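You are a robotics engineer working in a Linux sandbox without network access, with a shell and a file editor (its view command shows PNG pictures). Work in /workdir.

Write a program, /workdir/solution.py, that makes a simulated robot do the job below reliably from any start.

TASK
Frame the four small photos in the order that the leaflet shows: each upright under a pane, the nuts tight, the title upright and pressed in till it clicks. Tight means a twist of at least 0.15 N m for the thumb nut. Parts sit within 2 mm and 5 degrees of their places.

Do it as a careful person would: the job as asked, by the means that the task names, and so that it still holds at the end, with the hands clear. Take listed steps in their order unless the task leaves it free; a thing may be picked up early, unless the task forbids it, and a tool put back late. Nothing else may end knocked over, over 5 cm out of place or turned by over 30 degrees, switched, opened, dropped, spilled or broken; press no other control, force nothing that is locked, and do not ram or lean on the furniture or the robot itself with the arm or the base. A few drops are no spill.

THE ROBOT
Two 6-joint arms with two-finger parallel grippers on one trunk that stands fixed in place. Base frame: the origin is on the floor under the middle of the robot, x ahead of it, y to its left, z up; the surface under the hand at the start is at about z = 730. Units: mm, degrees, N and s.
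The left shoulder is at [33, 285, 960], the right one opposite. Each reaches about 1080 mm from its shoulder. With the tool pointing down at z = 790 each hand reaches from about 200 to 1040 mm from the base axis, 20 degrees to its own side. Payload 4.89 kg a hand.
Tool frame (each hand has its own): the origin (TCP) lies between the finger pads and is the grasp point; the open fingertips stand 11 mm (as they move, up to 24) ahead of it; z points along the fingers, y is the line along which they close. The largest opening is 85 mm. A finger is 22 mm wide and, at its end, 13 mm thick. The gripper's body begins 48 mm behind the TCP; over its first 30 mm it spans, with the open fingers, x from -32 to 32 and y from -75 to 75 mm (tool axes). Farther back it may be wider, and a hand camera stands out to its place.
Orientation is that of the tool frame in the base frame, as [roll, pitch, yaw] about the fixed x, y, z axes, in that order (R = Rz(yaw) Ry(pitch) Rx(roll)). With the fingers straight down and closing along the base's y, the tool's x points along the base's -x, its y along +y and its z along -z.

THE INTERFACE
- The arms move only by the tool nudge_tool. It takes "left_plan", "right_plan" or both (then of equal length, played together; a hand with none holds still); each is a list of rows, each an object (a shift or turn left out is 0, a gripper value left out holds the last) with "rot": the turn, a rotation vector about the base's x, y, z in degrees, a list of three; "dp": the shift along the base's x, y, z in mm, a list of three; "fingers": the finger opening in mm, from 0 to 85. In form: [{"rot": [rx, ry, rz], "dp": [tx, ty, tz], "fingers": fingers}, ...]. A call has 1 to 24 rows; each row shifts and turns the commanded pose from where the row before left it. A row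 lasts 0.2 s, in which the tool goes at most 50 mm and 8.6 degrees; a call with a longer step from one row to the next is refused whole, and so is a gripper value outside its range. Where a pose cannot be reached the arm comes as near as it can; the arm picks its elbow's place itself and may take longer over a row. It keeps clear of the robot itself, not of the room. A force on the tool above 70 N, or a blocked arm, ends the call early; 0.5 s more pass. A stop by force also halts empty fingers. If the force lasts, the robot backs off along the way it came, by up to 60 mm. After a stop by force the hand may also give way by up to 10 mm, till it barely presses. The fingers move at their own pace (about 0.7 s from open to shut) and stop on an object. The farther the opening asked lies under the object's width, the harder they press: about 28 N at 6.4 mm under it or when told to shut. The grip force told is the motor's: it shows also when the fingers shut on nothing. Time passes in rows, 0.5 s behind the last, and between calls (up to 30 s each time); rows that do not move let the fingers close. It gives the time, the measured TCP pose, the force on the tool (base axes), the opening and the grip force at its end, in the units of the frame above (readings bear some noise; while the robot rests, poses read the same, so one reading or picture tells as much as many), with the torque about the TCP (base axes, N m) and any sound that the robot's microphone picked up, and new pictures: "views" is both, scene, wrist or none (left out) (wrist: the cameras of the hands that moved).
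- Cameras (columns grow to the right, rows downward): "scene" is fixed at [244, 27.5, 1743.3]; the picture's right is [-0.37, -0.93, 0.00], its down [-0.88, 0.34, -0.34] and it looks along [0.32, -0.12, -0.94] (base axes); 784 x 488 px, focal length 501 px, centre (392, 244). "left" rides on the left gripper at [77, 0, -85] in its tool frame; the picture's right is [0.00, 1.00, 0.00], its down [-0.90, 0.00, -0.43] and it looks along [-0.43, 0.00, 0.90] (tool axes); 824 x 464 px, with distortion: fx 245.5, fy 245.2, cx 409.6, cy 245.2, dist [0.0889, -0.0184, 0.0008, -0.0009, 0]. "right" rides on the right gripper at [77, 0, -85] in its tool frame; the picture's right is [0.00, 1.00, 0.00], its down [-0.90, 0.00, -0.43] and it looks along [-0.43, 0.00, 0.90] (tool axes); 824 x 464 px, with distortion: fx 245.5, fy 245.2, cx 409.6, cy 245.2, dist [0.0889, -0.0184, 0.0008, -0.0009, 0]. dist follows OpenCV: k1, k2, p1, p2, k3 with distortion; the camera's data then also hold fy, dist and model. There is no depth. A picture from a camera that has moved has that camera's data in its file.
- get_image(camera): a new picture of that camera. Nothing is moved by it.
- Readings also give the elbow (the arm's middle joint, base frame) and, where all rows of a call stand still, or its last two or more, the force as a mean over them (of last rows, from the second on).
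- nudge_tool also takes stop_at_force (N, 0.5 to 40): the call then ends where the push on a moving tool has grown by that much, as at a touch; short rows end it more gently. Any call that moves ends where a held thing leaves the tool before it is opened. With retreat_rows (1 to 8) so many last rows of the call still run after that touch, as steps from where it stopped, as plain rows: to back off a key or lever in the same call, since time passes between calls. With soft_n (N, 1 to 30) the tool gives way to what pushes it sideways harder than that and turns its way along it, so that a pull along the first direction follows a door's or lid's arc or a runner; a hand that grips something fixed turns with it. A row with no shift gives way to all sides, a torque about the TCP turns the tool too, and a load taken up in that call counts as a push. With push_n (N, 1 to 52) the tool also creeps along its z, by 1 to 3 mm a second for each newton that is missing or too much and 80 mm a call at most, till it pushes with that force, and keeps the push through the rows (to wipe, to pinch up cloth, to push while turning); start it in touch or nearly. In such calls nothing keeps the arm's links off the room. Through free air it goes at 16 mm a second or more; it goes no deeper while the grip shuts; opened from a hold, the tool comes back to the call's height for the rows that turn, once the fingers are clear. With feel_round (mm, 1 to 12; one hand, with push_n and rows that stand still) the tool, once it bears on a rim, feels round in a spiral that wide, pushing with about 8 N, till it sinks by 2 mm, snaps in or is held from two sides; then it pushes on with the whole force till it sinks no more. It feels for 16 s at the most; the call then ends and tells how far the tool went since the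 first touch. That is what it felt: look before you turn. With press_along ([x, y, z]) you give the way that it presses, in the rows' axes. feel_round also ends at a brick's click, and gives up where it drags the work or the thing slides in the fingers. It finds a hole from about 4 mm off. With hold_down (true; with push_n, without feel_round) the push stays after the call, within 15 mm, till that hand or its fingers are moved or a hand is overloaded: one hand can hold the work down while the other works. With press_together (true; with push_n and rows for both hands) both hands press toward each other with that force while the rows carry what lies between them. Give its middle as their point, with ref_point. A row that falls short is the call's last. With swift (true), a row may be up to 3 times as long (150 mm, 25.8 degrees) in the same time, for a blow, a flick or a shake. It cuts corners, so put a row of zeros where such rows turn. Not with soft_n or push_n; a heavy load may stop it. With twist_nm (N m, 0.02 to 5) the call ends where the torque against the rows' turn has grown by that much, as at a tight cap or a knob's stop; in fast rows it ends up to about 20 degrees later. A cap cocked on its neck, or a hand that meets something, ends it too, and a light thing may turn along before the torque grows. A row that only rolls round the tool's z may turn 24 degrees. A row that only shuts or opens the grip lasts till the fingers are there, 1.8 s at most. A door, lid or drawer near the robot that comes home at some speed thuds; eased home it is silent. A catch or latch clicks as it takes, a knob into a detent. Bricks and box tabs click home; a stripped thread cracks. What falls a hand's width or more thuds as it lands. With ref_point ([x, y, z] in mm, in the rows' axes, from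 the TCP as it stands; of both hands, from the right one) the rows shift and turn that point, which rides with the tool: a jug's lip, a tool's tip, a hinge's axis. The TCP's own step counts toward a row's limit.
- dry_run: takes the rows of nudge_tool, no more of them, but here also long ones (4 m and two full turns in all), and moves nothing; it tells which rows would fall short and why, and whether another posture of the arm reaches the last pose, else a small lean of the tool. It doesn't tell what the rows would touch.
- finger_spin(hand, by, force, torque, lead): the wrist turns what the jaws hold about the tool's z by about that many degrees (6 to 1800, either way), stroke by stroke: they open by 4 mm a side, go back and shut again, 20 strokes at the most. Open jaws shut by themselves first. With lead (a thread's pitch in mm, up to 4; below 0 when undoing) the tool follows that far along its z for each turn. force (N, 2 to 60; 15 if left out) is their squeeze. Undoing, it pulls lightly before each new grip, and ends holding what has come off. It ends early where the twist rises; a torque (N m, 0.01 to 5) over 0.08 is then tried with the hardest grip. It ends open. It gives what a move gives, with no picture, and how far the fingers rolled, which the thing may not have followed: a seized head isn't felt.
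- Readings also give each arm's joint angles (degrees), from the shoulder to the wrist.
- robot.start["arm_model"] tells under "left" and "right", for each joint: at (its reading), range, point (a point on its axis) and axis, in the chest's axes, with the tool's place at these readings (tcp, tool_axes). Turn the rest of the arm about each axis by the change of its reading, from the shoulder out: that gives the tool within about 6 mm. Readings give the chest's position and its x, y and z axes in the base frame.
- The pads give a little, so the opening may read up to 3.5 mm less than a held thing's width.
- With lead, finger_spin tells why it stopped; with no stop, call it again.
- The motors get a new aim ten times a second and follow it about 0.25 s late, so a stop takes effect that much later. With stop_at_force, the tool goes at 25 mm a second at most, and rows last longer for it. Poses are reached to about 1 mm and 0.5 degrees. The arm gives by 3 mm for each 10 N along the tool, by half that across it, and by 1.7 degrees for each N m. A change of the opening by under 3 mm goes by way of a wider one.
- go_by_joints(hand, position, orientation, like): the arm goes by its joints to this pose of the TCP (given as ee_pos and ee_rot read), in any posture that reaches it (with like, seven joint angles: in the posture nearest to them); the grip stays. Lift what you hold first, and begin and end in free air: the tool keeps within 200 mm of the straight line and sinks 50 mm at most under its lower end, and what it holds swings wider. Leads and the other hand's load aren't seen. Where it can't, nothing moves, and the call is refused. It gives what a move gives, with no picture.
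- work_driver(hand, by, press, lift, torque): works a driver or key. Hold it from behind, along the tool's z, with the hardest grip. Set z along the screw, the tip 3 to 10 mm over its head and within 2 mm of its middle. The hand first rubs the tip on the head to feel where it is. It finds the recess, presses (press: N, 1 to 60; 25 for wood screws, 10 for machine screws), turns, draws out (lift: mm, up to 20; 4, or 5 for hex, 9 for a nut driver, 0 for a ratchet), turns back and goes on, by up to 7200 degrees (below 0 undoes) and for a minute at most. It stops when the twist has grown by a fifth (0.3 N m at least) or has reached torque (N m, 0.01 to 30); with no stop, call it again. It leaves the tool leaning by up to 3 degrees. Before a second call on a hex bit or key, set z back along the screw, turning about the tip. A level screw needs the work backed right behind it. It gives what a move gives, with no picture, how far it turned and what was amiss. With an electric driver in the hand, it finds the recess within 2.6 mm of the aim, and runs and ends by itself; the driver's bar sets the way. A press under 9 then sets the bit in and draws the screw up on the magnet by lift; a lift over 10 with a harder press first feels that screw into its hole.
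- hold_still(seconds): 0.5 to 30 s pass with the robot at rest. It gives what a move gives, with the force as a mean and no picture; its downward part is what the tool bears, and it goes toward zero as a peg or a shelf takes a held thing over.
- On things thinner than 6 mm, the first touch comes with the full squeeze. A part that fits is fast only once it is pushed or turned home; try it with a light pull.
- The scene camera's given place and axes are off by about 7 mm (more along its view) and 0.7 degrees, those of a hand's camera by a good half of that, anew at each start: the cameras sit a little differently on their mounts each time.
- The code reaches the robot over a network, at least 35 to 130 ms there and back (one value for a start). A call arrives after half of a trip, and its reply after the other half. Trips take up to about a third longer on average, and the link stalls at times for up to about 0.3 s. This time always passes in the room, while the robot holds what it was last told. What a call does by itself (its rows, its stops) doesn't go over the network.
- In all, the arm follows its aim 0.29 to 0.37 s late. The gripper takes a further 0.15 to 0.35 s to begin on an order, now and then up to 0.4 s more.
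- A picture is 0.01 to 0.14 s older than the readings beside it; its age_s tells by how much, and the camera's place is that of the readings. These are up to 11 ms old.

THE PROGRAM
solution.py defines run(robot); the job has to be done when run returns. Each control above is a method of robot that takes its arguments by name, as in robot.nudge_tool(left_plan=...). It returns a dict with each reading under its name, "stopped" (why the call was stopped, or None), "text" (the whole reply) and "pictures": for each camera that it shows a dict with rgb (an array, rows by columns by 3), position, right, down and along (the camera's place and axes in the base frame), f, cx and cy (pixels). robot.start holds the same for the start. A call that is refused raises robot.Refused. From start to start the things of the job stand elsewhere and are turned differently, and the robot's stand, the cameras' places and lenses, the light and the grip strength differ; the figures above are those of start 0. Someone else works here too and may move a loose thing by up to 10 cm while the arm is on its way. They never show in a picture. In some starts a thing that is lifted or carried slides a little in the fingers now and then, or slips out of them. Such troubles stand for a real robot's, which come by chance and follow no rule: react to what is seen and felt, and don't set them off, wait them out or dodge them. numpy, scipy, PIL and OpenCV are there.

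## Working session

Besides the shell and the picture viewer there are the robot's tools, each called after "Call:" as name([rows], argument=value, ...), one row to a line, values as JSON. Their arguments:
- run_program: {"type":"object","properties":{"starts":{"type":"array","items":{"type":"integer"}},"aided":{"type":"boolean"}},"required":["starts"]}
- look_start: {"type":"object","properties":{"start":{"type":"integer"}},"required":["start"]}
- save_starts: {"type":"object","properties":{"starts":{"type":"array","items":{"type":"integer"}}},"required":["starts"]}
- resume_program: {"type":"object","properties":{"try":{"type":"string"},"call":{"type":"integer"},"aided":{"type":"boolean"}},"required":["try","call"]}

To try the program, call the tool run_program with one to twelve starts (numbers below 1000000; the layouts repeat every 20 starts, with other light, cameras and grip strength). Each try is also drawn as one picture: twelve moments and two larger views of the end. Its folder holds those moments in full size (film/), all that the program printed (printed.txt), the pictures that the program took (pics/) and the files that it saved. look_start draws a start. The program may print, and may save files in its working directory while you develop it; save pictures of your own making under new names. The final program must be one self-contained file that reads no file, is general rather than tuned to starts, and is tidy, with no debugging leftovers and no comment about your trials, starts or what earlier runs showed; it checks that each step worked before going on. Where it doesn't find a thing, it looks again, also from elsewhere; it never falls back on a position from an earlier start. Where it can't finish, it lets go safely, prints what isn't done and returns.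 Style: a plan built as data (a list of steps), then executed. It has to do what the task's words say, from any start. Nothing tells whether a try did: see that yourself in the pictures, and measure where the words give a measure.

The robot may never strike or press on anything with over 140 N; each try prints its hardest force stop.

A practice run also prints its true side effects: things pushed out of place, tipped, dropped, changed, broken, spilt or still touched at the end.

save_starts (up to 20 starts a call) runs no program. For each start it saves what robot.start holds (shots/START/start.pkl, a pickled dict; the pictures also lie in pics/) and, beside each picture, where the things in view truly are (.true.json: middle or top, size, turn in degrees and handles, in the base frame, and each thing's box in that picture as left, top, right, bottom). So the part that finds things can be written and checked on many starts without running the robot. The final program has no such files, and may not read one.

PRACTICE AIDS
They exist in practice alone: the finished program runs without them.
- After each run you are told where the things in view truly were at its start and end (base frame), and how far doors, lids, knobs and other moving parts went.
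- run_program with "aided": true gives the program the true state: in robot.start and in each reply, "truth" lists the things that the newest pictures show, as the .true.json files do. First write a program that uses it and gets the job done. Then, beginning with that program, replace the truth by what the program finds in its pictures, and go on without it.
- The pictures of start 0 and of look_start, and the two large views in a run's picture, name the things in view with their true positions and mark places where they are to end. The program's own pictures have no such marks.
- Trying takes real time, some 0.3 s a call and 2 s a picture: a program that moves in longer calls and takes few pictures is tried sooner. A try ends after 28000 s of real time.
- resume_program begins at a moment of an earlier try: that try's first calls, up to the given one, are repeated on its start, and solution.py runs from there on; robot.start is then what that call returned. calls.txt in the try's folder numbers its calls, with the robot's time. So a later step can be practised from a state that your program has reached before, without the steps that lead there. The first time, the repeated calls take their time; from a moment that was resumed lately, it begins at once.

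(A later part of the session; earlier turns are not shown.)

View /tmp/v.png

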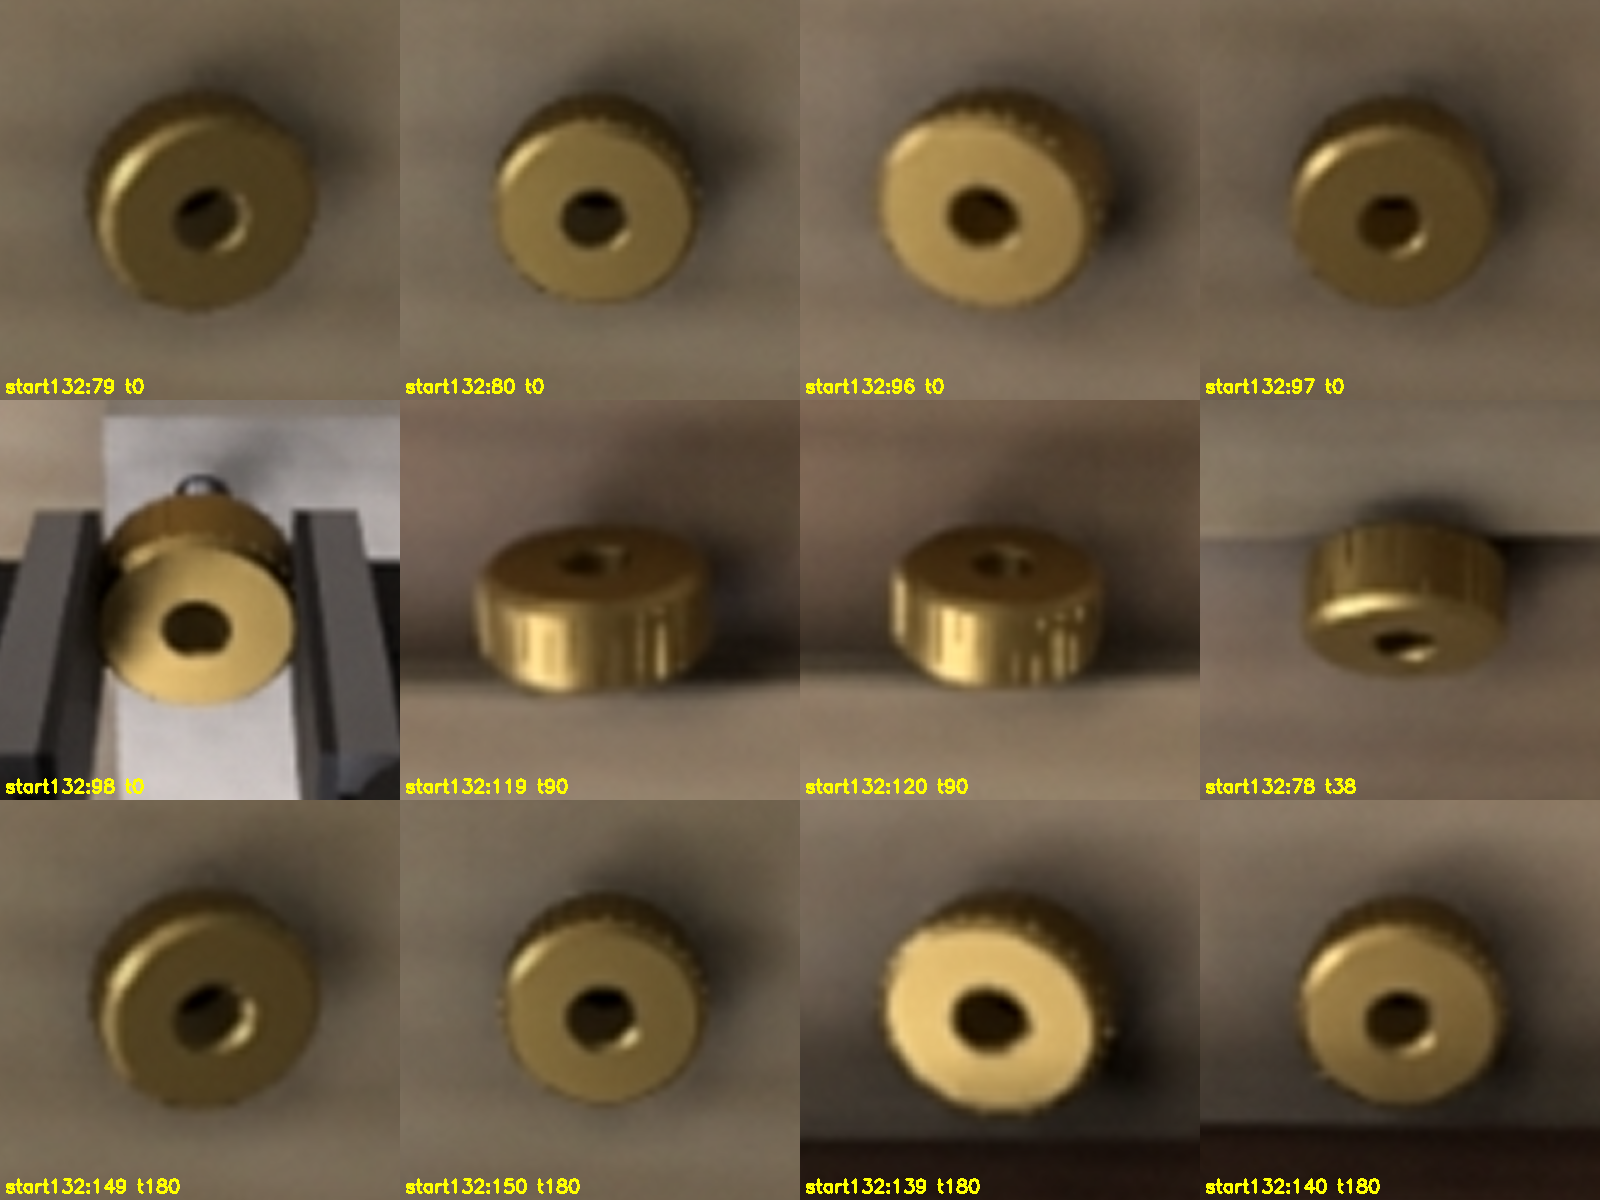

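```bash
cd /workdir; grep -v '      \. ' runs/016_start121/notes.txt | awk '($1>=735 && $1<=900)' | grep -v 'front' | cut -c1-170 | grep -v 'moved.*\(-7\.\|-8\.\| 8\.\| 7\.\)' | head -60; grep -B3 fit_nut runs/016_start125/notes.txt | grep look | sed -n 3,8p
```

```text
 737.7     look 92
 739.0     look 93
 739.0 STEP title
 748.4     look 94
 749.8     look 95
 749.8     fit inspect title [ 796.8 -269.   744.4] y40.4 t19.6 moved [-1.5  2.2 10.2] agree 1.0 sight 1.0 err [ 0.8 -0.   0.4] yaw 2.4 truetilt 18
 749.8     fit inspect title [ 796.8 -269.   744.4] y40.4 t19.6 moved [-1.5  2.2  2.2] agree 1.0 sight 1.0 err [ 0.8 -0.   0.4] yaw 2.4 truetilt 18
 749.8   inspect title right True [ 796.8 -269.   744.4] y40.4 t19.6
 762.0   took title right held [ -0.5   0.  -25.6] y90.0 t1.1 direct True cost 37.51
 768.7 PRINT title: TEST DROP
 778.3     look 96
 779.6     look 97
 788.8     look 98
 790.1     look 99
 790.1   search title [650.7  27.9 768.4] y-179.6 t36.0 err [-64.3 163.9   3.4] yaw 169.4 truetilt 95
 794.5     look 100
 795.9     look 101
 795.9     fit inspect title [638.4   9.7 795.2] y179.2 t56.4 moved [-12.3 -18.3  18.8] agree 0.55 sight 1.0 err [-76.6 145.7  30.2] yaw 168.2 truetilt 95
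 795.9   inspect title right False [650.7  27.9 768.4] y-179.6 t36.0
 806.0     look 102
 808.2     look 103
 808.2   search title [642.2  32.6 770. ] y178.4 t27.1 err [-72.8 168.6   5. ] yaw 167.4 truetilt 95
 816.6     look 104
 818.0     look 105
 818.0     fit inspect title [645.5  38.4 759.4] y179.4 t22.5 moved [  3.3   5.8 -10.6] agree 0.64 sight 1.0 err [-69.5 174.4  -5.6] yaw 168.4 truetilt 95
 818.0     fit inspect title [645.5  38.  759.3] y179.3 t22.5 moved [ 3.3  5.4 -2.6] agree 0.64 sight 1.0 err [-69.5 174.   -5.7] yaw 168.3 truetilt 95
 818.0     fit inspect title [645.5  37.6 759.4] y179.4 t22.5 moved [  3.3   5.  -18.6] agree 0.64 sight 1.0 err [-69.5 173.6  -5.6] yaw 168.4 truetilt 95
 818.0   inspect title left False [642.2  32.6 770. ] y178.4 t27.1
 821.5     look 106
 822.9     look 107
 822.9   search title [642.3  43.3 769.6] y-0.9 t25.2 err [-72.7 179.3   4.6] yaw -11.9 truetilt 95
 831.1     look 108
 832.5     look 109
 832.5     fit inspect title [645.8  43.7 759.1] y-0.8 t22.1 moved [  3.5   0.4 -10.5] agree 0.64 sight 1.0 err [-69.2 179.7  -5.9] yaw -11.8 truetilt 95
 832.5     fit inspect title [645.7  43.8 759.2] y-0.9 t22.3 moved [ 3.5  0.5 -2.4] agree 0.64 sight 1.0 err [-69.3 179.8  -5.8] yaw -11.9 truetilt 95
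 832.5     fit inspect title [645.7  43.7 759.1] y-0.8 t22.1 moved [  3.5   0.5 -18.4] agree 0.64 sight 1.0 err [-69.3 179.7  -5.9] yaw -11.8 truetilt 95
 832.5   inspect title left False [642.3  43.3 769.6] y-0.9 t25.2
 836.0     look 110
 837.4     look 111
 837.4   search title [558.4 111.9 745.5] y89.7 t21.7 err [-156.6  247.9  -19.5] yaw 78.7 truetilt 95
 844.7     look 112
 846.1     look 113
 846.1     fit inspect title [563.5 112.4 746.9] y89.4 t21.5 moved [5.1 0.5 1.4] agree 0.39 sight 1.0 err [-151.5  248.4  -18.1] yaw 78.4 truetilt 95
 846.1     fit inspect title [563.5 112.4 746.6] y89.4 t20.4 moved [5.2 0.6 9.1] agree 0.39 sight 1.0 err [-151.5  248.4  -18.4] yaw 78.4 truetilt 95
 846.1     fit inspect title [563.5 112.4 747.1] y89.4 t22.6 moved [ 5.1  0.5 -6.4] agree 0.39 sight 1.0 err [-151.5  248.4  -17.9] yaw 78.4 truetilt 95
 846.1   inspect title left False [558.4 111.9 745.5] y89.7 t21.7
 849.6     look 114
 851.2     look 115
 859.8     look 116
 861.3     look 117
 861.3   search title [652.   40.  746.8] y-0.6 t15.6 err [-63.  176.  -18.2] yaw -11.6 truetilt 95
 867.4     look 118
 869.5     look 119
 869.5     fit inspect title [655.3  34.8 749.3] y4.9 t44.5 moved [ 3.4 -5.2 10.5] agree 0.33 sight 1.0 err [-59.7 170.8 -15.7] yaw -6.1 truetilt 95
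 869.5   inspect title left False [652.   40.  746.8] y-0.6 t15.6
 871.3     look 120
 873.5     look 121
 873.5   search title [559.1 111.9 745.8] y89.7 t21.6 err [-155.9  247.9  -19.2] yaw 78.7 truetilt 95
 880.7     look 122
 882.0     look 123
 770.7     look 82
 772.1     look 83
 788.4     look 84
 789.8     look 85
 816.0     look 88
 817.4     look 89
```

```bash
cd /workdir/dev; ls -la; wc -l see.py act.py hooks.py; cat mk.sh; cat hooks.py
```

```text
total 392
drwxr-xr-x 2 agent agent  4096 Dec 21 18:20 .
drwxr-xr-x 7 agent agent  4096 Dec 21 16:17 ..
-rw-r--r-- 1 agent agent 46749 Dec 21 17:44 act.py
-rw-r--r-- 1 agent agent 34754 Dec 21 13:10 act_v1.py
-rw-r--r-- 1 agent agent 37531 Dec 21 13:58 act_v2.py
-rw-r--r-- 1 agent agent 44967 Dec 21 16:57 act_v3.py
-rw-r--r-- 1 agent agent  4796 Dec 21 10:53 base.py
-rw-r--r-- 1 agent agent   972 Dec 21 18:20 cr2.py
-rw-r--r-- 1 agent agent   955 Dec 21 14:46 crop.py
-rw-r--r-- 1 agent agent   463 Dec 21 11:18 ds.py
-rw-r--r-- 1 agent agent  1220 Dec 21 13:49 e1.py
-rw-r--r-- 1 agent agent  1613 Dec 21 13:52 e2.py
-rw-r--r-- 1 agent agent  1408 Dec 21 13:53 e3.py
-rw-r--r-- 1 agent agent  1053 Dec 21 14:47 e4.py
-rw-r--r-- 1 agent agent   711 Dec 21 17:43 f1.py
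-rw-r--r-- 1 agent agent  1039 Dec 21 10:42 geo.py
-rw-r--r-- 1 agent agent  6572 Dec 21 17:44 hooks.py
-rw-r--r-- 1 agent agent   641 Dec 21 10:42 l1.py
-rw-r--r-- 1 agent agent   272 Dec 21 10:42 l2.py
-rw-r--r-- 1 agent agent  3033 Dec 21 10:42 l3.py
-rw-r--r-- 1 agent agent  3296 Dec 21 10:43 l4.py
-rw-r--r-- 1 agent agent  1367 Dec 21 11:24 m1.py
-rw-r--r-- 1 agent agent   624 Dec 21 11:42 m2.py
-rwxr-xr-x 1 agent agent   458 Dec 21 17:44 mk.sh
-rw-r--r-- 1 agent agent   781 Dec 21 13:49 mont.py
-rw-r--r-- 1 agent agent  1034 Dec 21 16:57 n1.py
-rw-r--r-- 1 agent agent  1415 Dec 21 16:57 off.py
-rw-r--r-- 1 agent agent   582 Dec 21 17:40 r1.py
-rw-r--r-- 1 agent agent   283 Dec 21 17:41 r2.py
-rw-r--r-- 1 agent agent   865 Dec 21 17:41 r3.py
-rw-r--r-- 1 agent agent   781 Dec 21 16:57 s1.py
-rw-r--r-- 1 agent agent 20953 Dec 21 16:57 see.py
-rw-r--r-- 1 agent agent 18458 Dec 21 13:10 see_v1.py
-rw-r--r-- 1 agent agent 20901 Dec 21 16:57 see_v3.py
-rw-r--r-- 1 agent agent  3051 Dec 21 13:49 show.py
-rw-r--r-- 1 agent agent   968 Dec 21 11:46 t1.py
-rw-r--r-- 1 agent agent   719 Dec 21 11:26 t2.py
-rw-r--r-- 1 agent agent  1775 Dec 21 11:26 t3.py
-rw-r--r-- 1 agent agent  1762 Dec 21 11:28 t4.py
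-rw-r--r-- 1 agent agent  1066 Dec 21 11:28 t5.py
-rw-r--r-- 1 agent agent  1407 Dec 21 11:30 t6.py
-rw-r--r-- 1 agent agent   591 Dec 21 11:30 t7.py
-rw-r--r-- 1 agent agent   752 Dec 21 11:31 t8.py
-rw-r--r-- 1 agent agent   979 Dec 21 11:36 t9.py
  460 see.py
  961 act.py
  117 hooks.py
 1538 total
#!/bin/bash
# usage: mk.sh final | mk.sh dev QUICK "SKIPLIST" CAP TRIES CHAOS MAXDROP
cd /workdir/dev
if [ "$1" = final ]; then cat see.py act.py > ../solution.py
else (cat see.py act.py; echo; echo "QUICK = ${2:-0}; SKIP = [${3}]; CAP = ${4:-1200}; DEV_TRIES = ${5:-4}; CHAOS = ${6:-0}; MAXDROP = ${7:-2}; KINDS = '${8:-photo pane front nut title}'"; cat hooks.py) > ../solution.py; fi
python -c "import sys; sys.path.insert(0,'/workdir'); import solution"


# ======== development hooks ========
import pickle, traceback, time, sys
np.set_printoptions(precision=1, suppress=True, linewidth=200)
DEV = dict(drops=[], truth=[], t=0, log=[], views=[], lines=[])
def note(*a):
    s = f"{DEV['t']:6.1f} " + ' '.join(str(round(float(x), 2)) if isinstance(x, (float, np.floating)) else str(x) for x in a)
    DEV['lines'].append(s)
_print = print
def print(*a):
    note('PRINT', *a)
    if 'TEST DROP' not in str(a): _print(round(DEV['t']), ' '.join(map(str, a)).replace('; the commanded pose is now the measured one', ''))
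def ps(T): return f'{T[:3,3]} y{yaw_of(T):.1f} t{tilt_of(T):.1f}'
class Spy:
    def __init__(s, r): s.r = r; s.start = r.start; s.Refused = r.Refused; s.n = 0
    def __getattr__(s, name):
        def f(**k):
            if DEV['t'] > CAP: raise TimeoutError('cap')
            drop = False
            if CHAOS and name == 'nudge_tool' and len(k) == 1 and 'job' in DEV:
                key, = k; arm = DEV['job'].arms[key[0] == 'r']; rows = k[key]
                if arm.part is not None and arm.part.kind in KINDS and len(rows) > 1 and DEV['drops'].count(arm.part.name) < MAXDROP and RNG.random() < CHAOS * min(len(rows), 10) / 16 and rows[0].get('dp', [0, 0, 0])[2] > -1:
                    i = int(len(rows) * RNG.random() ** 0.6); rows = [dict(r) for r in rows[:i + 3]]
                    rows[i]['fingers'] = min(85, arm.grasp.width + 6); k[key] = rows; drop = True
                    DEV['drops'].append(arm.part.name)
            rep = getattr(s.r, name)(**k); s.n += 1
            if drop:
                rep = dict(s.r.nudge_tool(**{key: [{'fingers': arm.grasp.width + 8}]})); rep['stopped'] = 'TEST DROP'; s.n += 1
            if 't' in rep: DEV['t'] = rep['t']
            if name == 'get_image' and rep.get('truth'): DEV['truth'] = rep['truth']
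            if name != 'get_image':
                h = k.get('hand') or ('left' if 'left_plan' in k else 'right')
                rows = k.get(h + '_plan', [])
                d = np.sum([r.get('dp', [0, 0, 0]) for r in rows], 0) if rows else ''
                o = {a: b for a, b in k.items() if not a.endswith('plan')}
                note('      .', s.n, h[0], name[:6], len(rows), d, [r['fingers'] for r in rows if 'fingers' in r], o or '', '->', np.array(rep[h+'_ee_pos']), np.array(rep[h+'_ee_rot']), 'F', np.array(rep[h+'_wrist_force']), 'w', rep[h+'_width'],
                     (rep.get('stopped') or '')[:(12 if 'as was asked' in (rep.get('stopped') or '') else 300)], 'HEARD ' + str(rep['heard']) if rep.get('heard') else '', rep.get('fingers rolled', ''))
            return rep
        return f
def true_err(kind, T):
    ts = [t for t in DEV['truth'] if kind in t['name'] and 'parts board' not in t['name']]
    if not ts: return ''
    t = min(ts, key=lambda t: norm(np.array(t['centre']) - T[:3, 3])); c = np.array(t['centre'])
    if kind == 'back': c[2] -= 9.5
    return f"err {T[:3,3]-c} yaw {wrap(yaw_of(T)-t['yaw']-90):.1f} truetilt {t['tilt']}"
def wrapm(cls, name, after):
    f = getattr(cls, name)
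    def g(*a, **k):
        r = f(*a, **k); after(r, *a, **k); return r
    setattr(cls, name, g)
def _look(r, arm):
    DEV['views'].append(dict(h=arm.name, hand=arm.hand.copy(), mount=arm.mount.copy(), opening=arm.opening, held=None if arm.part is None else (arm.part.name, arm.held.copy()), truth=DEV['truth'], t=DEV['t'], layers=list(DEV['job'].back.layers), known={p.name: (p.pose, p.lost, p.mounted) for p in DEV['job'].parts.values()}, tray=DEV['job'].tray, focal=r.focal, centre=r.centre, dist=r.dist))
    note('    look', len(DEV['views']) - 1)
wrapm(Arm, 'look', _look)
_fit = fit
def fit(views, part, guess, *a):
    r = _fit(views, part, guess, *a); kind = part.kind
    who = sys._getframe(1).f_code.co_name
    if who in ('track', 'confirm', 'check_seat', 'grounded', 'inspect'):
        note('    fit', who, kind, ps(r[0]), 'moved', (r[0] - guess)[:3, 3], 'agree', r[1], 'sight', r[2], true_err(kind, r[0]))
    return r
_fit_nut = fit_nut
def fit_nut(*a):
    r = _fit_nut(*a); note('    fit_nut', ps(r[0]), r[1], r[2], true_err('nut', r[0])); return r
_cal = calibrate
def calibrate(*a):
    r = _cal(*a); note('  calibrate', (r[0] - MOUNT)[:3, 3], ps(r[1]), r[2], true_err('front', r[1])); return r
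wrapm(Job, 'inspect', lambda r, j, arm, part, yaw: note('  inspect', part.name, arm.name, r, ps(part.pose)))
wrapm(Job, 'search', lambda r, j, part: note('  search', part.name, ps(part.pose), true_err(part.kind, part.pose)))
wrapm(Job, 'take', lambda r, j, part, goal: note('  took', part.name, r.name, 'held', ps(r.held), 'direct', r.grasp.direct, 'cost', r.grasp.cost))
wrapm(Job, 'check_seat', lambda r, j, arm, v: note('  seat', r, ps(arm.held)))
wrapm(Job, 'set_down', lambda r, j, arm, spot: note('  set down', ps(spot)))
wrapm(Job, 'fetch', lambda r, j, step: note('  fetched; home hand', r[1] is not None and ps(r[1])))
wrapm(Job, 'feel_height', lambda r, j, arm, T: note('  felt', r, 'at', ps(T)))
wrapm(Job, 'draw_out', lambda r, j, part, goal: print('drew out', part.name, ps(part.pose)))
_push = Arm.push
def push(arm, force, feel=None):
    DEV.setdefault('feels', []).append(arm.part.name if arm.part else '-'); return _push(arm, force, feel)
Arm.push = push
_perform = Job.perform
def perform(j, step):
    note('STEP', step.part); DEV['job'] = j
    if step.part in SKIP: return True
    r = _perform(j, step)
    if step.part is None:
        for p in j.parts.values(): note('  survey', p.name, 'LOST' if p.lost else ps(p.pose) + ' ' + true_err(p.kind, p.pose))
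    return r
Job.perform = perform
class Quick(Exception): pass
if QUICK:
    _screw = Job.screw_nut
    def screw_nut(j, nut):
        try: _screw(j, nut)
        except Quick:
            nut.mount(); j.recover(); j.locate(j.front)
    Job.screw_nut = screw_nut
    _spin = Arm.spin
    def spin(arm, degrees, torque):
        _spin(arm, 100, torque); raise Quick
    Arm.spin = spin
_run = run
def run(robot):
    t0 = time.process_time()
    global RNG
    RNG = np.random.default_rng(int(abs(np.sum(robot.start['left_joint angles'])) * 10 + robot.start['pictures']['left']['rgb'].sum()))
    try:
        _run(Spy(robot))
    except TimeoutError:
        print('TIME CAP')
    except Exception:
        print(traceback.format_exc())
    print('end; drops', len(DEV['drops']), 'feels', len(DEV.get('feels', [])), 'cpu', round(time.process_time() - t0), 'pics', len(DEV['views']))
    open('notes.txt', 'w').write('\n'.join(DEV['lines']) + '\n')
    pickle.dump(DEV['views'], open('views.pkl', 'wb'))

TRIES = DEV_TRIES
```

```bash
cd /workdir/dev; cat see.py
```

```text
"""Frames four photos: photos, panes, front, thumb nuts and title, in the leaflet's order."""
import re
from collections import namedtuple
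from itertools import product

import cv2
import numpy as np
from numpy.linalg import inv, norm
from scipy.ndimage import gaussian_filter1d
from scipy.spatial.transform import Rotation

# ---------------------------------------------------------------- the kit and the robot
# A part's frame has its origin in the part's middle, x toward the top of the picture,
# y to the picture's left and z out of the face. Lengths are mm, angles degrees.

SIZE = {'back': (130, 320, 18), 'front': (130, 320, 10), 'photo': (72, 50, 4),
        'pane': (72, 50, 4), 'title': (16, 70, 12), 'nut': (22, 22, 10)}
POCKETS = [(7, 108), (7, 36), (7, -36), (7, -108)]
POCKET = (72.8, 50.8)
CHANNEL = (7, 0), (28, 300)
WINDOW = (64, 42)
STUDS = [(53, 148), (-53, -148), (-53, 148), (53, -148)]
SLOT = (-46, 0)
LABEL = (-49, 0), (11, 60.5)
SEASON_LABEL = 30.5, (13.8, 42)

# What a part shows from above, as rectangles (middle, size, height) of which the later lie over the earlier.
RELIEF = {kind: [((0, 0), size[:2], size[2] / 2)] for kind, size in SIZE.items()}
RELIEF['back'] += [*[(p, POCKET, 1) for p in POCKETS], (*CHANNEL, -4), *[(s, (7, 7), 28) for s in STUDS]]
RELIEF['front'] += [*[(p, WINDOW, -99) for p in POCKETS], (SLOT, SIZE['title'][:2], 0)]

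# The parts board with the rests that are fixed to it, and its middle as seen from the front that lies on it.
TRAY_SIZE = (350, 800)
TRAY_RELIEF = [((0, 0), (9999, 9999), -9), ((0, 0), TRAY_SIZE, 0), *[((-95, y), (124, 10), 10) for y in (72, -72)],
               *[((x, y), (52, 32), 10) for x in (0, -110) for y in (335, 240, -240, -335)]]
TRAY_FROM_FRONT = (95, 0, -15)

TIP = ([0, 20, 28.3, 40.2, 50.3, 60.4, 70.4, 85.3], [24.1, 24.2, 23.6, 22.3, 20.9, 18.9, 16.4, 11.0])


# ---------------------------------------------------------------- poses

def turn(*rotvec):
    return Rotation.from_rotvec(np.ravel(rotvec), degrees=True).as_matrix()


def pose(p=(0, 0, 0), R=np.eye(3)):
    T = np.eye(4)
    T[:3, :3], T[:3, 3] = R, p
    return T


def flat(x, y, z, yaw=0.0):
    cos, sin = np.cos(np.radians(yaw)), np.sin(np.radians(yaw))
    return pose((x, y, z), [(cos, -sin, 0), (sin, cos, 0), (0, 0, 1)])


def carry(T, points):
    return np.asarray(points, float) @ T[:3, :3].T + T[:3, 3]


def shifted(T, change):
    """T moved by change[:3] and turned about its own origin by change[3:], in the outer axes."""
    return pose(T[:3, 3] + change[:3], turn(change[3:]) @ T[:3, :3])


def yaw_of(T):
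    return np.degrees(np.arctan2(T[1, 0] - T[0, 1], T[0, 0] + T[1, 1]))


def tilt_of(T):
    return np.degrees(np.arccos(np.clip(T[2, 2], -1, 1)))


def wrap(angle, period=360):
    return (angle + period / 2) % period - period / 2


def raised(T, height):
    return pose(T[:3, 3] + (0, 0, height), T[:3, :3])


def levelled(T):
    return flat(*T[:3, 3], yaw_of(T))


def apart(A, B):
    return norm(A[:2, 3] - B[:2, 3])


def inside(points, middle, size):
    return (np.abs(points[..., :2] - middle) < np.divide(size[:2], 2)).all(-1)


def heights(points, T, relief):
    """The height over each point of a relief that lies at T."""
    local = carry(inv(levelled(T)), points)
    z = np.full(local.shape[:-1], -99.0)
    for middle, size, top in relief:
        z[inside(local, middle, size)] = top
    return T[2, 3] + z


def tip(opening):
    """How far the fingertips stand ahead of the TCP."""
    return float(np.interp(opening, *TIP))


# A hand's pose is that of its tool turned over, so that a hand with no tilt points straight down.
TURNED_OVER = pose(R=turn(0, 180, 0))
HALF_TURN = flat(0, 0, 0, 180)
MOUNT = pose((77, 0, -85), Rotation.from_euler('zy', [90, -25.5], degrees=True).as_matrix())


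# ---------------------------------------------------------------- pictures

class View:
    """A picture with its camera's pose and a mask of what the hand leaves free."""

    def __init__(self, picture, tool, mount, opening):
        self.rgb = np.asarray(picture['rgb'], np.float32)
        self.focal = np.array([picture['f'], picture.get('fy', picture['f'])])
        self.centre = np.array([picture['cx'], picture['cy']]) - 0.5
        self.dist = picture.get('dist', np.zeros(5))
        self.free = np.zeros(self.rgb.shape[:2], np.uint8)
        self.free[4:-4, 4:-4] = 1
        self.tool, self.camera = tool, tool @ mount
        self.hide_hand(opening)
        self.candidates = {}

    def project(self, points):
        q = (points - self.camera[:3, 3]) @ self.camera[:3, :3]
        x, y = (np.clip(q[..., i] / np.maximum(q[..., 2], 1.0), -m, m) for i, m in ((0, 1.7), (1, 1.1)))
        k1, k2, p1, p2, _ = self.dist
        r2 = x * x + y * y
        gain = 1 + k1 * r2 + k2 * r2 * r2
        return np.stack([x * gain + 2 * p1 * x * y + p2 * (r2 + 2 * x * x),
                         y * gain + 2 * p2 * x * y + p1 * (r2 + 2 * y * y)], -1) * self.focal + self.centre

    def hide(self, corners):
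        hull = cv2.convexHull(self.project(corners).round().astype(np.int32))
        cv2.fillConvexPoly(self.free, hull, 0)

    def hide_part(self, kind, T):
        half = np.array(SIZE[kind]) / 2 + 2
        self.hide(carry(T, [half * (x, y, z) for x in (-1, 1) for y in (-1, 1) for z in (-1, 1)]))

    def hide_edges(self, kind, T):
        """Hides a part's edges, and the upper walls under them."""
        top = SIZE[kind][2] / 2
        for (middle, size, _), axis, side in product(RELIEF[kind], (0, 1), (1, -1)):
            spans = [(-size[0] / 2, size[0] / 2), (-size[1] / 2, size[1] / 2), (top - 4, top)]
            spans[axis] = np.add(side * size[axis] / 2, (-1.2, 0.8) if side > 0 else (-0.8, 1.2))
            self.hide(carry(T, np.add(list(product(*spans)), (*middle, 0))))

    def hide_hand(self, opening):
        a, t = opening / 2, tip(opening)
        finger = 12.5, [(a - 1, t + 1), (a + 9, t + 1), (a + 15, t - 12), (a + 15, t - 45), (a - 1, t - 45)]
        links = 20, [(a + 1, t - 42), (a + 30, t - 44), (a + 34, t - 65), (70, -50), (76, -70), (a / 3, -70)]
        body = 36, [(0, -62), (30, -62), (30, -75), (0, -75)]
        for half, outline in finger, links, body:
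            for side in 1, -1:
                self.hide(carry(self.tool, [(x, side * y, z) for x in (-half, half) for y, z in outline]))

    def sample(self, uv):
        uv = uv.astype(np.float32)
        return cv2.remap(self.rgb, uv[..., 0], uv[..., 1], cv2.INTER_LINEAR, borderMode=cv2.BORDER_REPLICATE)

    def shows(self, uv):
        u, v = (np.clip(uv[..., i].round().astype(int), 0, self.free.shape[1 - i] - 1) for i in (0, 1))
        return self.free[v, u] > 0

    def rectify(self, T, half, step):
        """The plane z = 0 of frame T, rows along x and columns along y, and where it is seen."""
        x, y = (np.arange(-round(h / step), round(h / step) + 1) * step for h in half)
        grid = np.stack([*np.meshgrid(x, y, indexing='ij'), np.zeros((len(x), len(y)))], -1)
        uv = self.project(carry(T, grid))
        return self.sample(uv), self.shows(uv)


# ---------------------------------------------------------------- edge models
# An edge sample is a row: point, outward normal, tangent, and the cue that is higher inside.
# A cue is a mix of lightness, blue and red.

BRIGHT, DARK, BLUE, YELLOW, BROWN = range(5)
CUES = np.array([(1, 0, 0), (-1, 0, 0), (-0.5, 5, -2), (0, -2, 0), (-1, 2, 3)], float)


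def rim(centre, size, z, cue, eye=None, depth=0, hole=False):
    """Samples round a rectangle. Where the eye sees a side wall, the outline is that wall's foot."""
    rows = []
    for axis, sign in (0, 1), (0, -1), (1, 1), (1, -1):
        n, t = np.eye(3)[axis] * sign, np.eye(3)[1 - axis]
        middle = np.array([*centre, z]) + n * size[axis] / 2
        n = -n if hole else n
        if eye is not None and (eye - middle) @ n > 0:
            if not depth:
                continue
            middle[2] -= depth
        span = size[1 - axis] / 2 - 3
        for s in np.linspace(-span, span, max(3, int(span / (2 if span < 40 else 4)))):
            rows.append([*(middle + t * s), *n, *t, cue])
    return rows


def nut_outline(eye):
    rows, face = [], 5 * np.sign(eye[2])
    for a in np.radians(np.arange(0, 360, 12)):
        n, t = np.array([np.cos(a), np.sin(a), 0]), np.array([-np.sin(a), np.cos(a), 0])
        radius, z = (10.4, -face) if (eye - 11 * n) @ n > 0 else (10.8, face)
        rows.append([*(radius * n + (0, 0, 0.9 * z)), *(n + (0, 0, z / 5)) / 2 ** 0.5, *t * 0.4, YELLOW])
        if len(rows) % 3 == 0 and abs(eye[2]) > 0.4 * norm(eye):
            rows.append([*(3.2 * n + (0, 0, face)), *n, *t * 0.2, DARK])
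    for side in 1, -1:
        a = np.arctan2(eye[1], eye[0]) + side * np.arccos(11 / max(11, np.hypot(*eye[:2])))
        n = np.array([np.cos(a), np.sin(a), 0])
        if abs(eye[2]) < 0.9 * norm(eye):
            rows += [[*(11 * n + (0, 0, z)), *n, 0, 0, 0.5, YELLOW] for z in (-2, 2)]
    return rows


def pocket_marks(eye, layers):
    """The edges that each pocket shows: of its label, of its photo, or, with a pane in it, of its mouth."""
    rows = []
    for pocket, count in zip(POCKETS, layers):
        label = rim((SEASON_LABEL[0], pocket[1]), SEASON_LABEL[1], 1, BRIGHT)
        marks = np.array(rim(pocket, SIZE['photo'][:2], 1 + 4 * count, BRIGHT) if count else label)
        if eye is not None and count < 2:
            beside = marks[:, :3] + marks[:, 3:6] * (0.2 if count else 1.5)
            mouth = beside + (eye - beside) * (9 - beside[:, 2:]) / (eye[2] - beside[:, 2:])
            hidden = ~inside(mouth, pocket, POCKET)
            marks[hidden, 2] = 9
            marks = marks[~hidden | (count > 0)]
        rows += marks[marks[:, 0] > CHANNEL[0][0] + CHANNEL[1][0] / 2 + 2].tolist()
    return rows


def outline(part, eye=None):
    """The edges of a part as seen from a point given in the part's frame."""
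    *size, height = SIZE[part.kind]
    top = height / 2
    if part.kind == 'nut':
        rows = nut_outline(eye)
    elif part.kind == 'title':
        rows = rim((0, 0), (13.3, 66.8), top, BRIGHT)
    elif part.kind == 'photo':
        rows = rim((0, 0), size, top, BRIGHT, eye, 1.5)
    elif part.kind == 'pane':
        rows = rim((0, 0), size, top, BLUE, eye, 3)
    elif part.kind == 'front':
        rows = rim((0, 0), size, top, BRIGHT, eye)
        rows += [row for pocket in POCKETS for row in rim(pocket, WINDOW, top, BRIGHT, eye, hole=True)]
    else:
        rows = rim((0, 0), size, top, BROWN, eye, height)[::1 if eye is None else 2]
        rows += rim(*LABEL, top, BRIGHT) + pocket_marks(eye, part.layers)
    return np.array(rows)


Edges = namedtuple('Edges', 'points uv across strength count')


def find_edges(view, part, T, reach):
    """Searches across each model edge, up to reach pixels, for the strongest step of its cue."""
    edges = outline(part, carry(inv(T), view.camera[:3, 3]))
    points, cue = edges[:, :3], edges[:, 9].astype(int)
    uv = view.project(carry(T, points))
    along = view.project(carry(T, points + edges[:, 6:9])) - uv
    out = view.project(carry(T, points + 0.1 * edges[:, 3:6])) - uv
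    normal = along[:, ::-1] * (1, -1) / (norm(along, axis=1, keepdims=True) + 1e-9)
    normal *= np.sign((out * normal).sum(1, keepdims=True))
    s = np.arange(-reach - 3, reach + 3.1, 0.5)
    line = uv[:, None] + normal[:, None] * s[:, None]
    rgb = np.mean([view.sample(line + k * along[:, None]) for k in (-1.5, -0.5, 0.5, 1.5)], 0)
    seen = view.shows(line[:, len(s) // 2 + np.array([-4, 0, 4])]).all(1)
    outside = rgb[:, -4:].mean(1, keepdims=True) + 1
    light, warm = rgb.mean(-1), rgb[..., :2].mean(-1)
    blue = rgb[..., 2] - warm * outside[..., 2] / outside[..., :2].mean(-1)
    red = rgb[..., 0] - rgb[..., 1] * outside[..., 0] / outside[..., 1]
    signal = (np.stack([light, blue, red], -1) * CUES[cue][:, None]).sum(-1)
    step = -2 * gaussian_filter1d(signal, 1.6, axis=1, order=1) / (light.mean(1, keepdims=True) + 10)
    step *= view.shows(line)
    k = (step[:, 6:-6] * (1 - 0.3 * (s[6:-6] / reach) ** 2)).argmax(1) + 6
    a, b, c = (step[np.arange(len(k)), k + d] for d in (-1, 0, 1))
    offset = s[k] + 0.5 * np.clip((a - c) / np.minimum(2 * (a - 2 * b + c), -1e-6), -1, 1)
    strength = np.clip(b / 0.06 - 0.3, 0, 1) * (b >= 0.95 * np.maximum(a, c))
    return Edges(points[seen], (uv + normal * offset[:, None])[seen], normal[seen], strength[seen], len(edges))


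def misfit(view, T, edges):
    return ((view.project(carry(T, edges.points)) - edges.uv) * edges.across).sum(1)


def minimise(residuals, weights, x, freedom, tolerance):
    """Robust Gauss-Newton steps; freedom is how far each unknown may be expected to stray from zero."""
    for _ in range(3):
        r = residuals(x)
        J = np.stack([(residuals(x + 0.02 * e) - r) / 0.02 for e in np.eye(len(x))], 1)
        change = np.zeros(len(x))
        for _ in range(3):
            w = weights / (1 + ((r + J @ change) / tolerance) ** 2)
            stiffness = 1 / np.square(freedom)
            change = -np.linalg.solve(J.T @ (J * w[:, None]) + np.diag(stiffness), J.T @ (w * r) + stiffness * x)
        x = x + change
    return x


LYING = (50, 50, 0.01, 0.01, 0.01, 50)
LEVEL = (50, 50, 30, 0.01, 0.01, 50)
ANYHOW = (50, 50, 30, 30, 30, 50)


def fit(views, part, guess, freedom=LYING, reaches=(8, 4, 2.5)):
    """Fits a part's edges to pictures. Gives its pose, the share of the seen edges that agree
    with it, and the share of its edges that are in sight."""
    x = np.zeros(6)
    for reach in reaches:
        found = [find_edges(v, part, shifted(guess, x), reach) for v in views]
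        weights = np.concatenate([edges.strength for edges in found])
        if len(weights) < 8:
            return guess, 0.0, 0.0

        def residuals(x):
            T = shifted(guess, x)
            return np.concatenate([misfit(v, T, edges) for v, edges in zip(views, found)])

        x = minimise(residuals, weights, x, freedom, reach / 4)
    agreement = np.mean(weights / (1 + residuals(x) ** 4))
    return shifted(guess, x), agreement, len(weights) / sum(edges.count for edges in found)


def fit_nut(views, nut, guess):
    """Fits a nut that may lie flat, lean on an edge or stand on its rim."""
    leans = [(0, 0)] + [(40, a) for a in range(0, 360, 45)] + [(90, a) for a in range(0, 180, 30)]
    starts = [pose(guess[:3, 3], turn(0, 0, way) @ turn(0, lean, 0)) for lean, way in leans]
    fits = [fit(views, nut, T, (8, 8, 5, 25, 25, 25), (7, 4, 2.5, 2)) for T in starts]
    T, agreement, in_sight = max(fits, key=lambda f: f[1])
    axis = T[:3, 2] * np.sign(T[2, 2])
    lean, way = np.degrees([np.arccos(min(axis[2], 1)), np.arctan2(axis[1], axis[0])])
    return pose(T[:3, 3], turn(0, 0, way) @ turn(0, lean, 0)), agreement, in_sight


def calibrate(views, front, guess, height_doubt):
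    """The camera's pose on the hand and the front's pose, from several views of the front."""
    x, seen = np.zeros(10), []

    def unpack(x):
        return shifted(MOUNT, x[:6]), shifted(guess, np.r_[x[6:9], 0, 0, x[9]])

    def residuals(x):
        mount, T = unpack(x)
        for view in views:
            view.camera = view.tool @ mount
        return np.concatenate([misfit(v, T, edges) for v, edges in zip(views, seen)])

    for view in views:
        own = fit([view], front, guess, LEVEL, (14, 8, 4))[0]
        own = fit([view], front, own, ANYHOW, (4, 2.5))[0]
        seen.append(find_edges(view, front, own, 2.5))
    weights = np.concatenate([edges.strength for edges in seen])
    for tolerance in 10, 3, 1, 0.4:
        x = minimise(residuals, weights, x, (20, 20, 20, 2, 2, 2, 99, 99, height_doubt, 99), tolerance)
    agreement = np.mean(weights / (1 + residuals(x) ** 4))
    return *unpack(x), agreement


# ---------------------------------------------------------------- telling parts apart
# The leaflet's photos from left to right, each as nine bands from its foot to its top:
# lightness, red over green, and yellow over blue.

PHOTOS = {
    'spring photo': [[-41, -34, -29, -26, -21, -3, 57, 57, 42],
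                     [59, 27, -9, -21, -26, -21, 1, -1, -9],
                     [23, 22, 19, 19, 18, -10, -25, -29, -34]],
    'summer photo': [[-7, 4, -33, -30, 8, 23, 18, 16, -2],
                     [23, -6, -41, -42, 14, 23, 18, 9, 1],
                     [22, -1, -25, -26, 9, 16, 10, 3, -5]],
    'fall photo': [[-36, -32, -25, -15, -9, 4, 15, 45, 49],
                   [18, 24, 17, 17, 17, -3, -17, -30, -39],
                   [14, 16, 16, 19, 19, -5, -19, -27, -34]],
    'winter photo': [[4, 5, 11, -15, -25, 3, 14, 11, -5],
                     [0, -1, -1, -4, -7, 1, 6, 3, -1],
                     [2, 1, 1, 0, -4, -1, 4, 2, -2]]}

LETTERING = [' #####                   ####                               ',
             ' ###                    ##  #                               ',
             ' ###    #         ###   ###     #   #    #    #   ###   ##  ',
             ' ##### ###### ## ####    #### ###### ## ### ########## #### ',
             ' ###  ## ####  # ##        ######### ## ###### ## #  # #### ',
             ' ###  ## #### ## ##     ##  ####  ## #### #### ## # #### ## ',
             ' ###   ###  ########    #####  ### #### ###  ### ########## ']


def photo_likeness(view, T, name):
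    rgb, seen = view.rectify(T @ pose((0, 0, 2)), (27, 18), 1.0)
    if seen.mean(1).min() < 0.3:
        return 0.0
    rows = (rgb * seen[..., None]).sum(1) / seen.sum(1, keepdims=True)
    r, g, b = np.log(rows[:54].reshape(9, 6, 3).mean(1) + 5).T
    bands = np.array([(r + g + b) / 3, 2 * (r - g), (r + g) / 2 - b])
    bands -= bands.mean(1, keepdims=True)
    wanted = np.array(PHOTOS[name]) / 100
    size = norm(wanted)
    return float((bands * wanted).sum() / (size * max(norm(bands), 0.5 * size)))


def title_likeness(view, T):
    face = view.rectify(T @ pose((0, 0, 6)), (5.5, 32), 0.5)[0][::-1, ::-1, :2].mean(-1)
    ink = cv2.GaussianBlur(cv2.dilate(face, np.ones((5, 5))), (0, 0), 2) - face
    ink /= cv2.blur(ink, (21, 23)) + 1
    letters = np.pad(np.array([[c == '#' for c in row] for row in LETTERING], np.float32), ((1, 1), (0, 0)))
    letters = cv2.GaussianBlur(cv2.resize(letters, None, fx=2, fy=2), (0, 0), 1)
    ink, letters = (a - a.mean(1, keepdims=True) * 0.5 for a in (ink, letters))
    return float(cv2.matchTemplate(ink, letters, cv2.TM_CCOEFF_NORMED).max())


def yellowness(rgb):
    return np.log((rgb[..., :2].mean(-1) + 8) / (rgb[..., 2] + 8))


def candidates(view, part, middle, half):
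    """Rough poses of things with the part's outline that lie level at about the height of middle."""
    kind = part.kind
    step = 4.0 if kind in ('front', 'back') else 2.0
    rgb, seen = view.rectify(pose(np.add(middle, (0, 0, SIZE[kind][2] / 2))), half, step / 2)
    rgb = cv2.GaussianBlur(rgb, (0, 0), 1)[::2, ::2]
    seen = cv2.erode(seen[::2, ::2].astype(np.uint8), np.ones((3, 3)))
    if kind == 'nut':
        yellow = yellowness(rgb)
        ground = cv2.medianBlur(np.clip(yellow * 100 + 80, 0, 255).astype(np.uint8), 23) / 100 - 0.8
        brass = np.clip(yellow - ground, 0, 0.4) * (rgb[..., 0] > rgb[..., 1]) / 0.4
        best = cv2.GaussianBlur(brass, (0, 0), 2.5) * seen
        yaws = np.zeros_like(best)
    else:
        r, g, b = np.log(rgb + 10).transpose(2, 0, 1)
        slopes = [complex_slope(c) for c in ((r + g + b) / 3, 3 * (r - b), 3 * (r - g))]
        field = sum(s * s for s in slopes) / (sum(abs(s) ** 2 for s in slopes) + 0.07 ** 2) * seen
        edges = outline(part)
        angles = np.arange(0, 360, 3) if step > 2 else np.arange(0, 180, 6)
        scores = np.array([outline_score(field, carry(flat(0, 0, 0, a), edges[:, :3]) / step,
                                         carry(flat(0, 0, 0, a), edges[:, 3:6])) for a in angles])
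        best, yaws = scores.max(0), angles[scores.argmax(0)]
    peaks = np.argwhere((best >= cv2.dilate(best, np.ones((9, 9)))) & (best > 0.25))
    peaks = sorted(peaks, key=lambda p: -best[tuple(p)])[:12]
    corner = np.array(middle[:2]) - np.round(np.divide(half, step / 2)) * step / 2
    return [(flat(*(corner + p * step), middle[2], yaws[tuple(p)]), best[tuple(p)]) for p in peaks]


def complex_slope(channel):
    rows, columns = np.gradient(channel)
    return rows + 1j * columns


def outline_score(field, points, normals):
    """How well the edge directions in field follow an outline, for each place of its middle."""
    radius = int(np.abs(points[:, :2]).max()) + 2
    kernel = np.zeros((2 * radius + 1,) * 2, complex)
    np.add.at(kernel, tuple(np.round(points[:, :2]).astype(int).T + radius), (normals[:, 0] + 1j * normals[:, 1]) ** 2)
    parts = [cv2.filter2D(f(field).astype(np.float32), -1, f(kernel).astype(np.float32),
                          borderType=cv2.BORDER_CONSTANT) for f in (np.real, np.imag)]
    return (parts[0] + parts[1]) / len(points)
```

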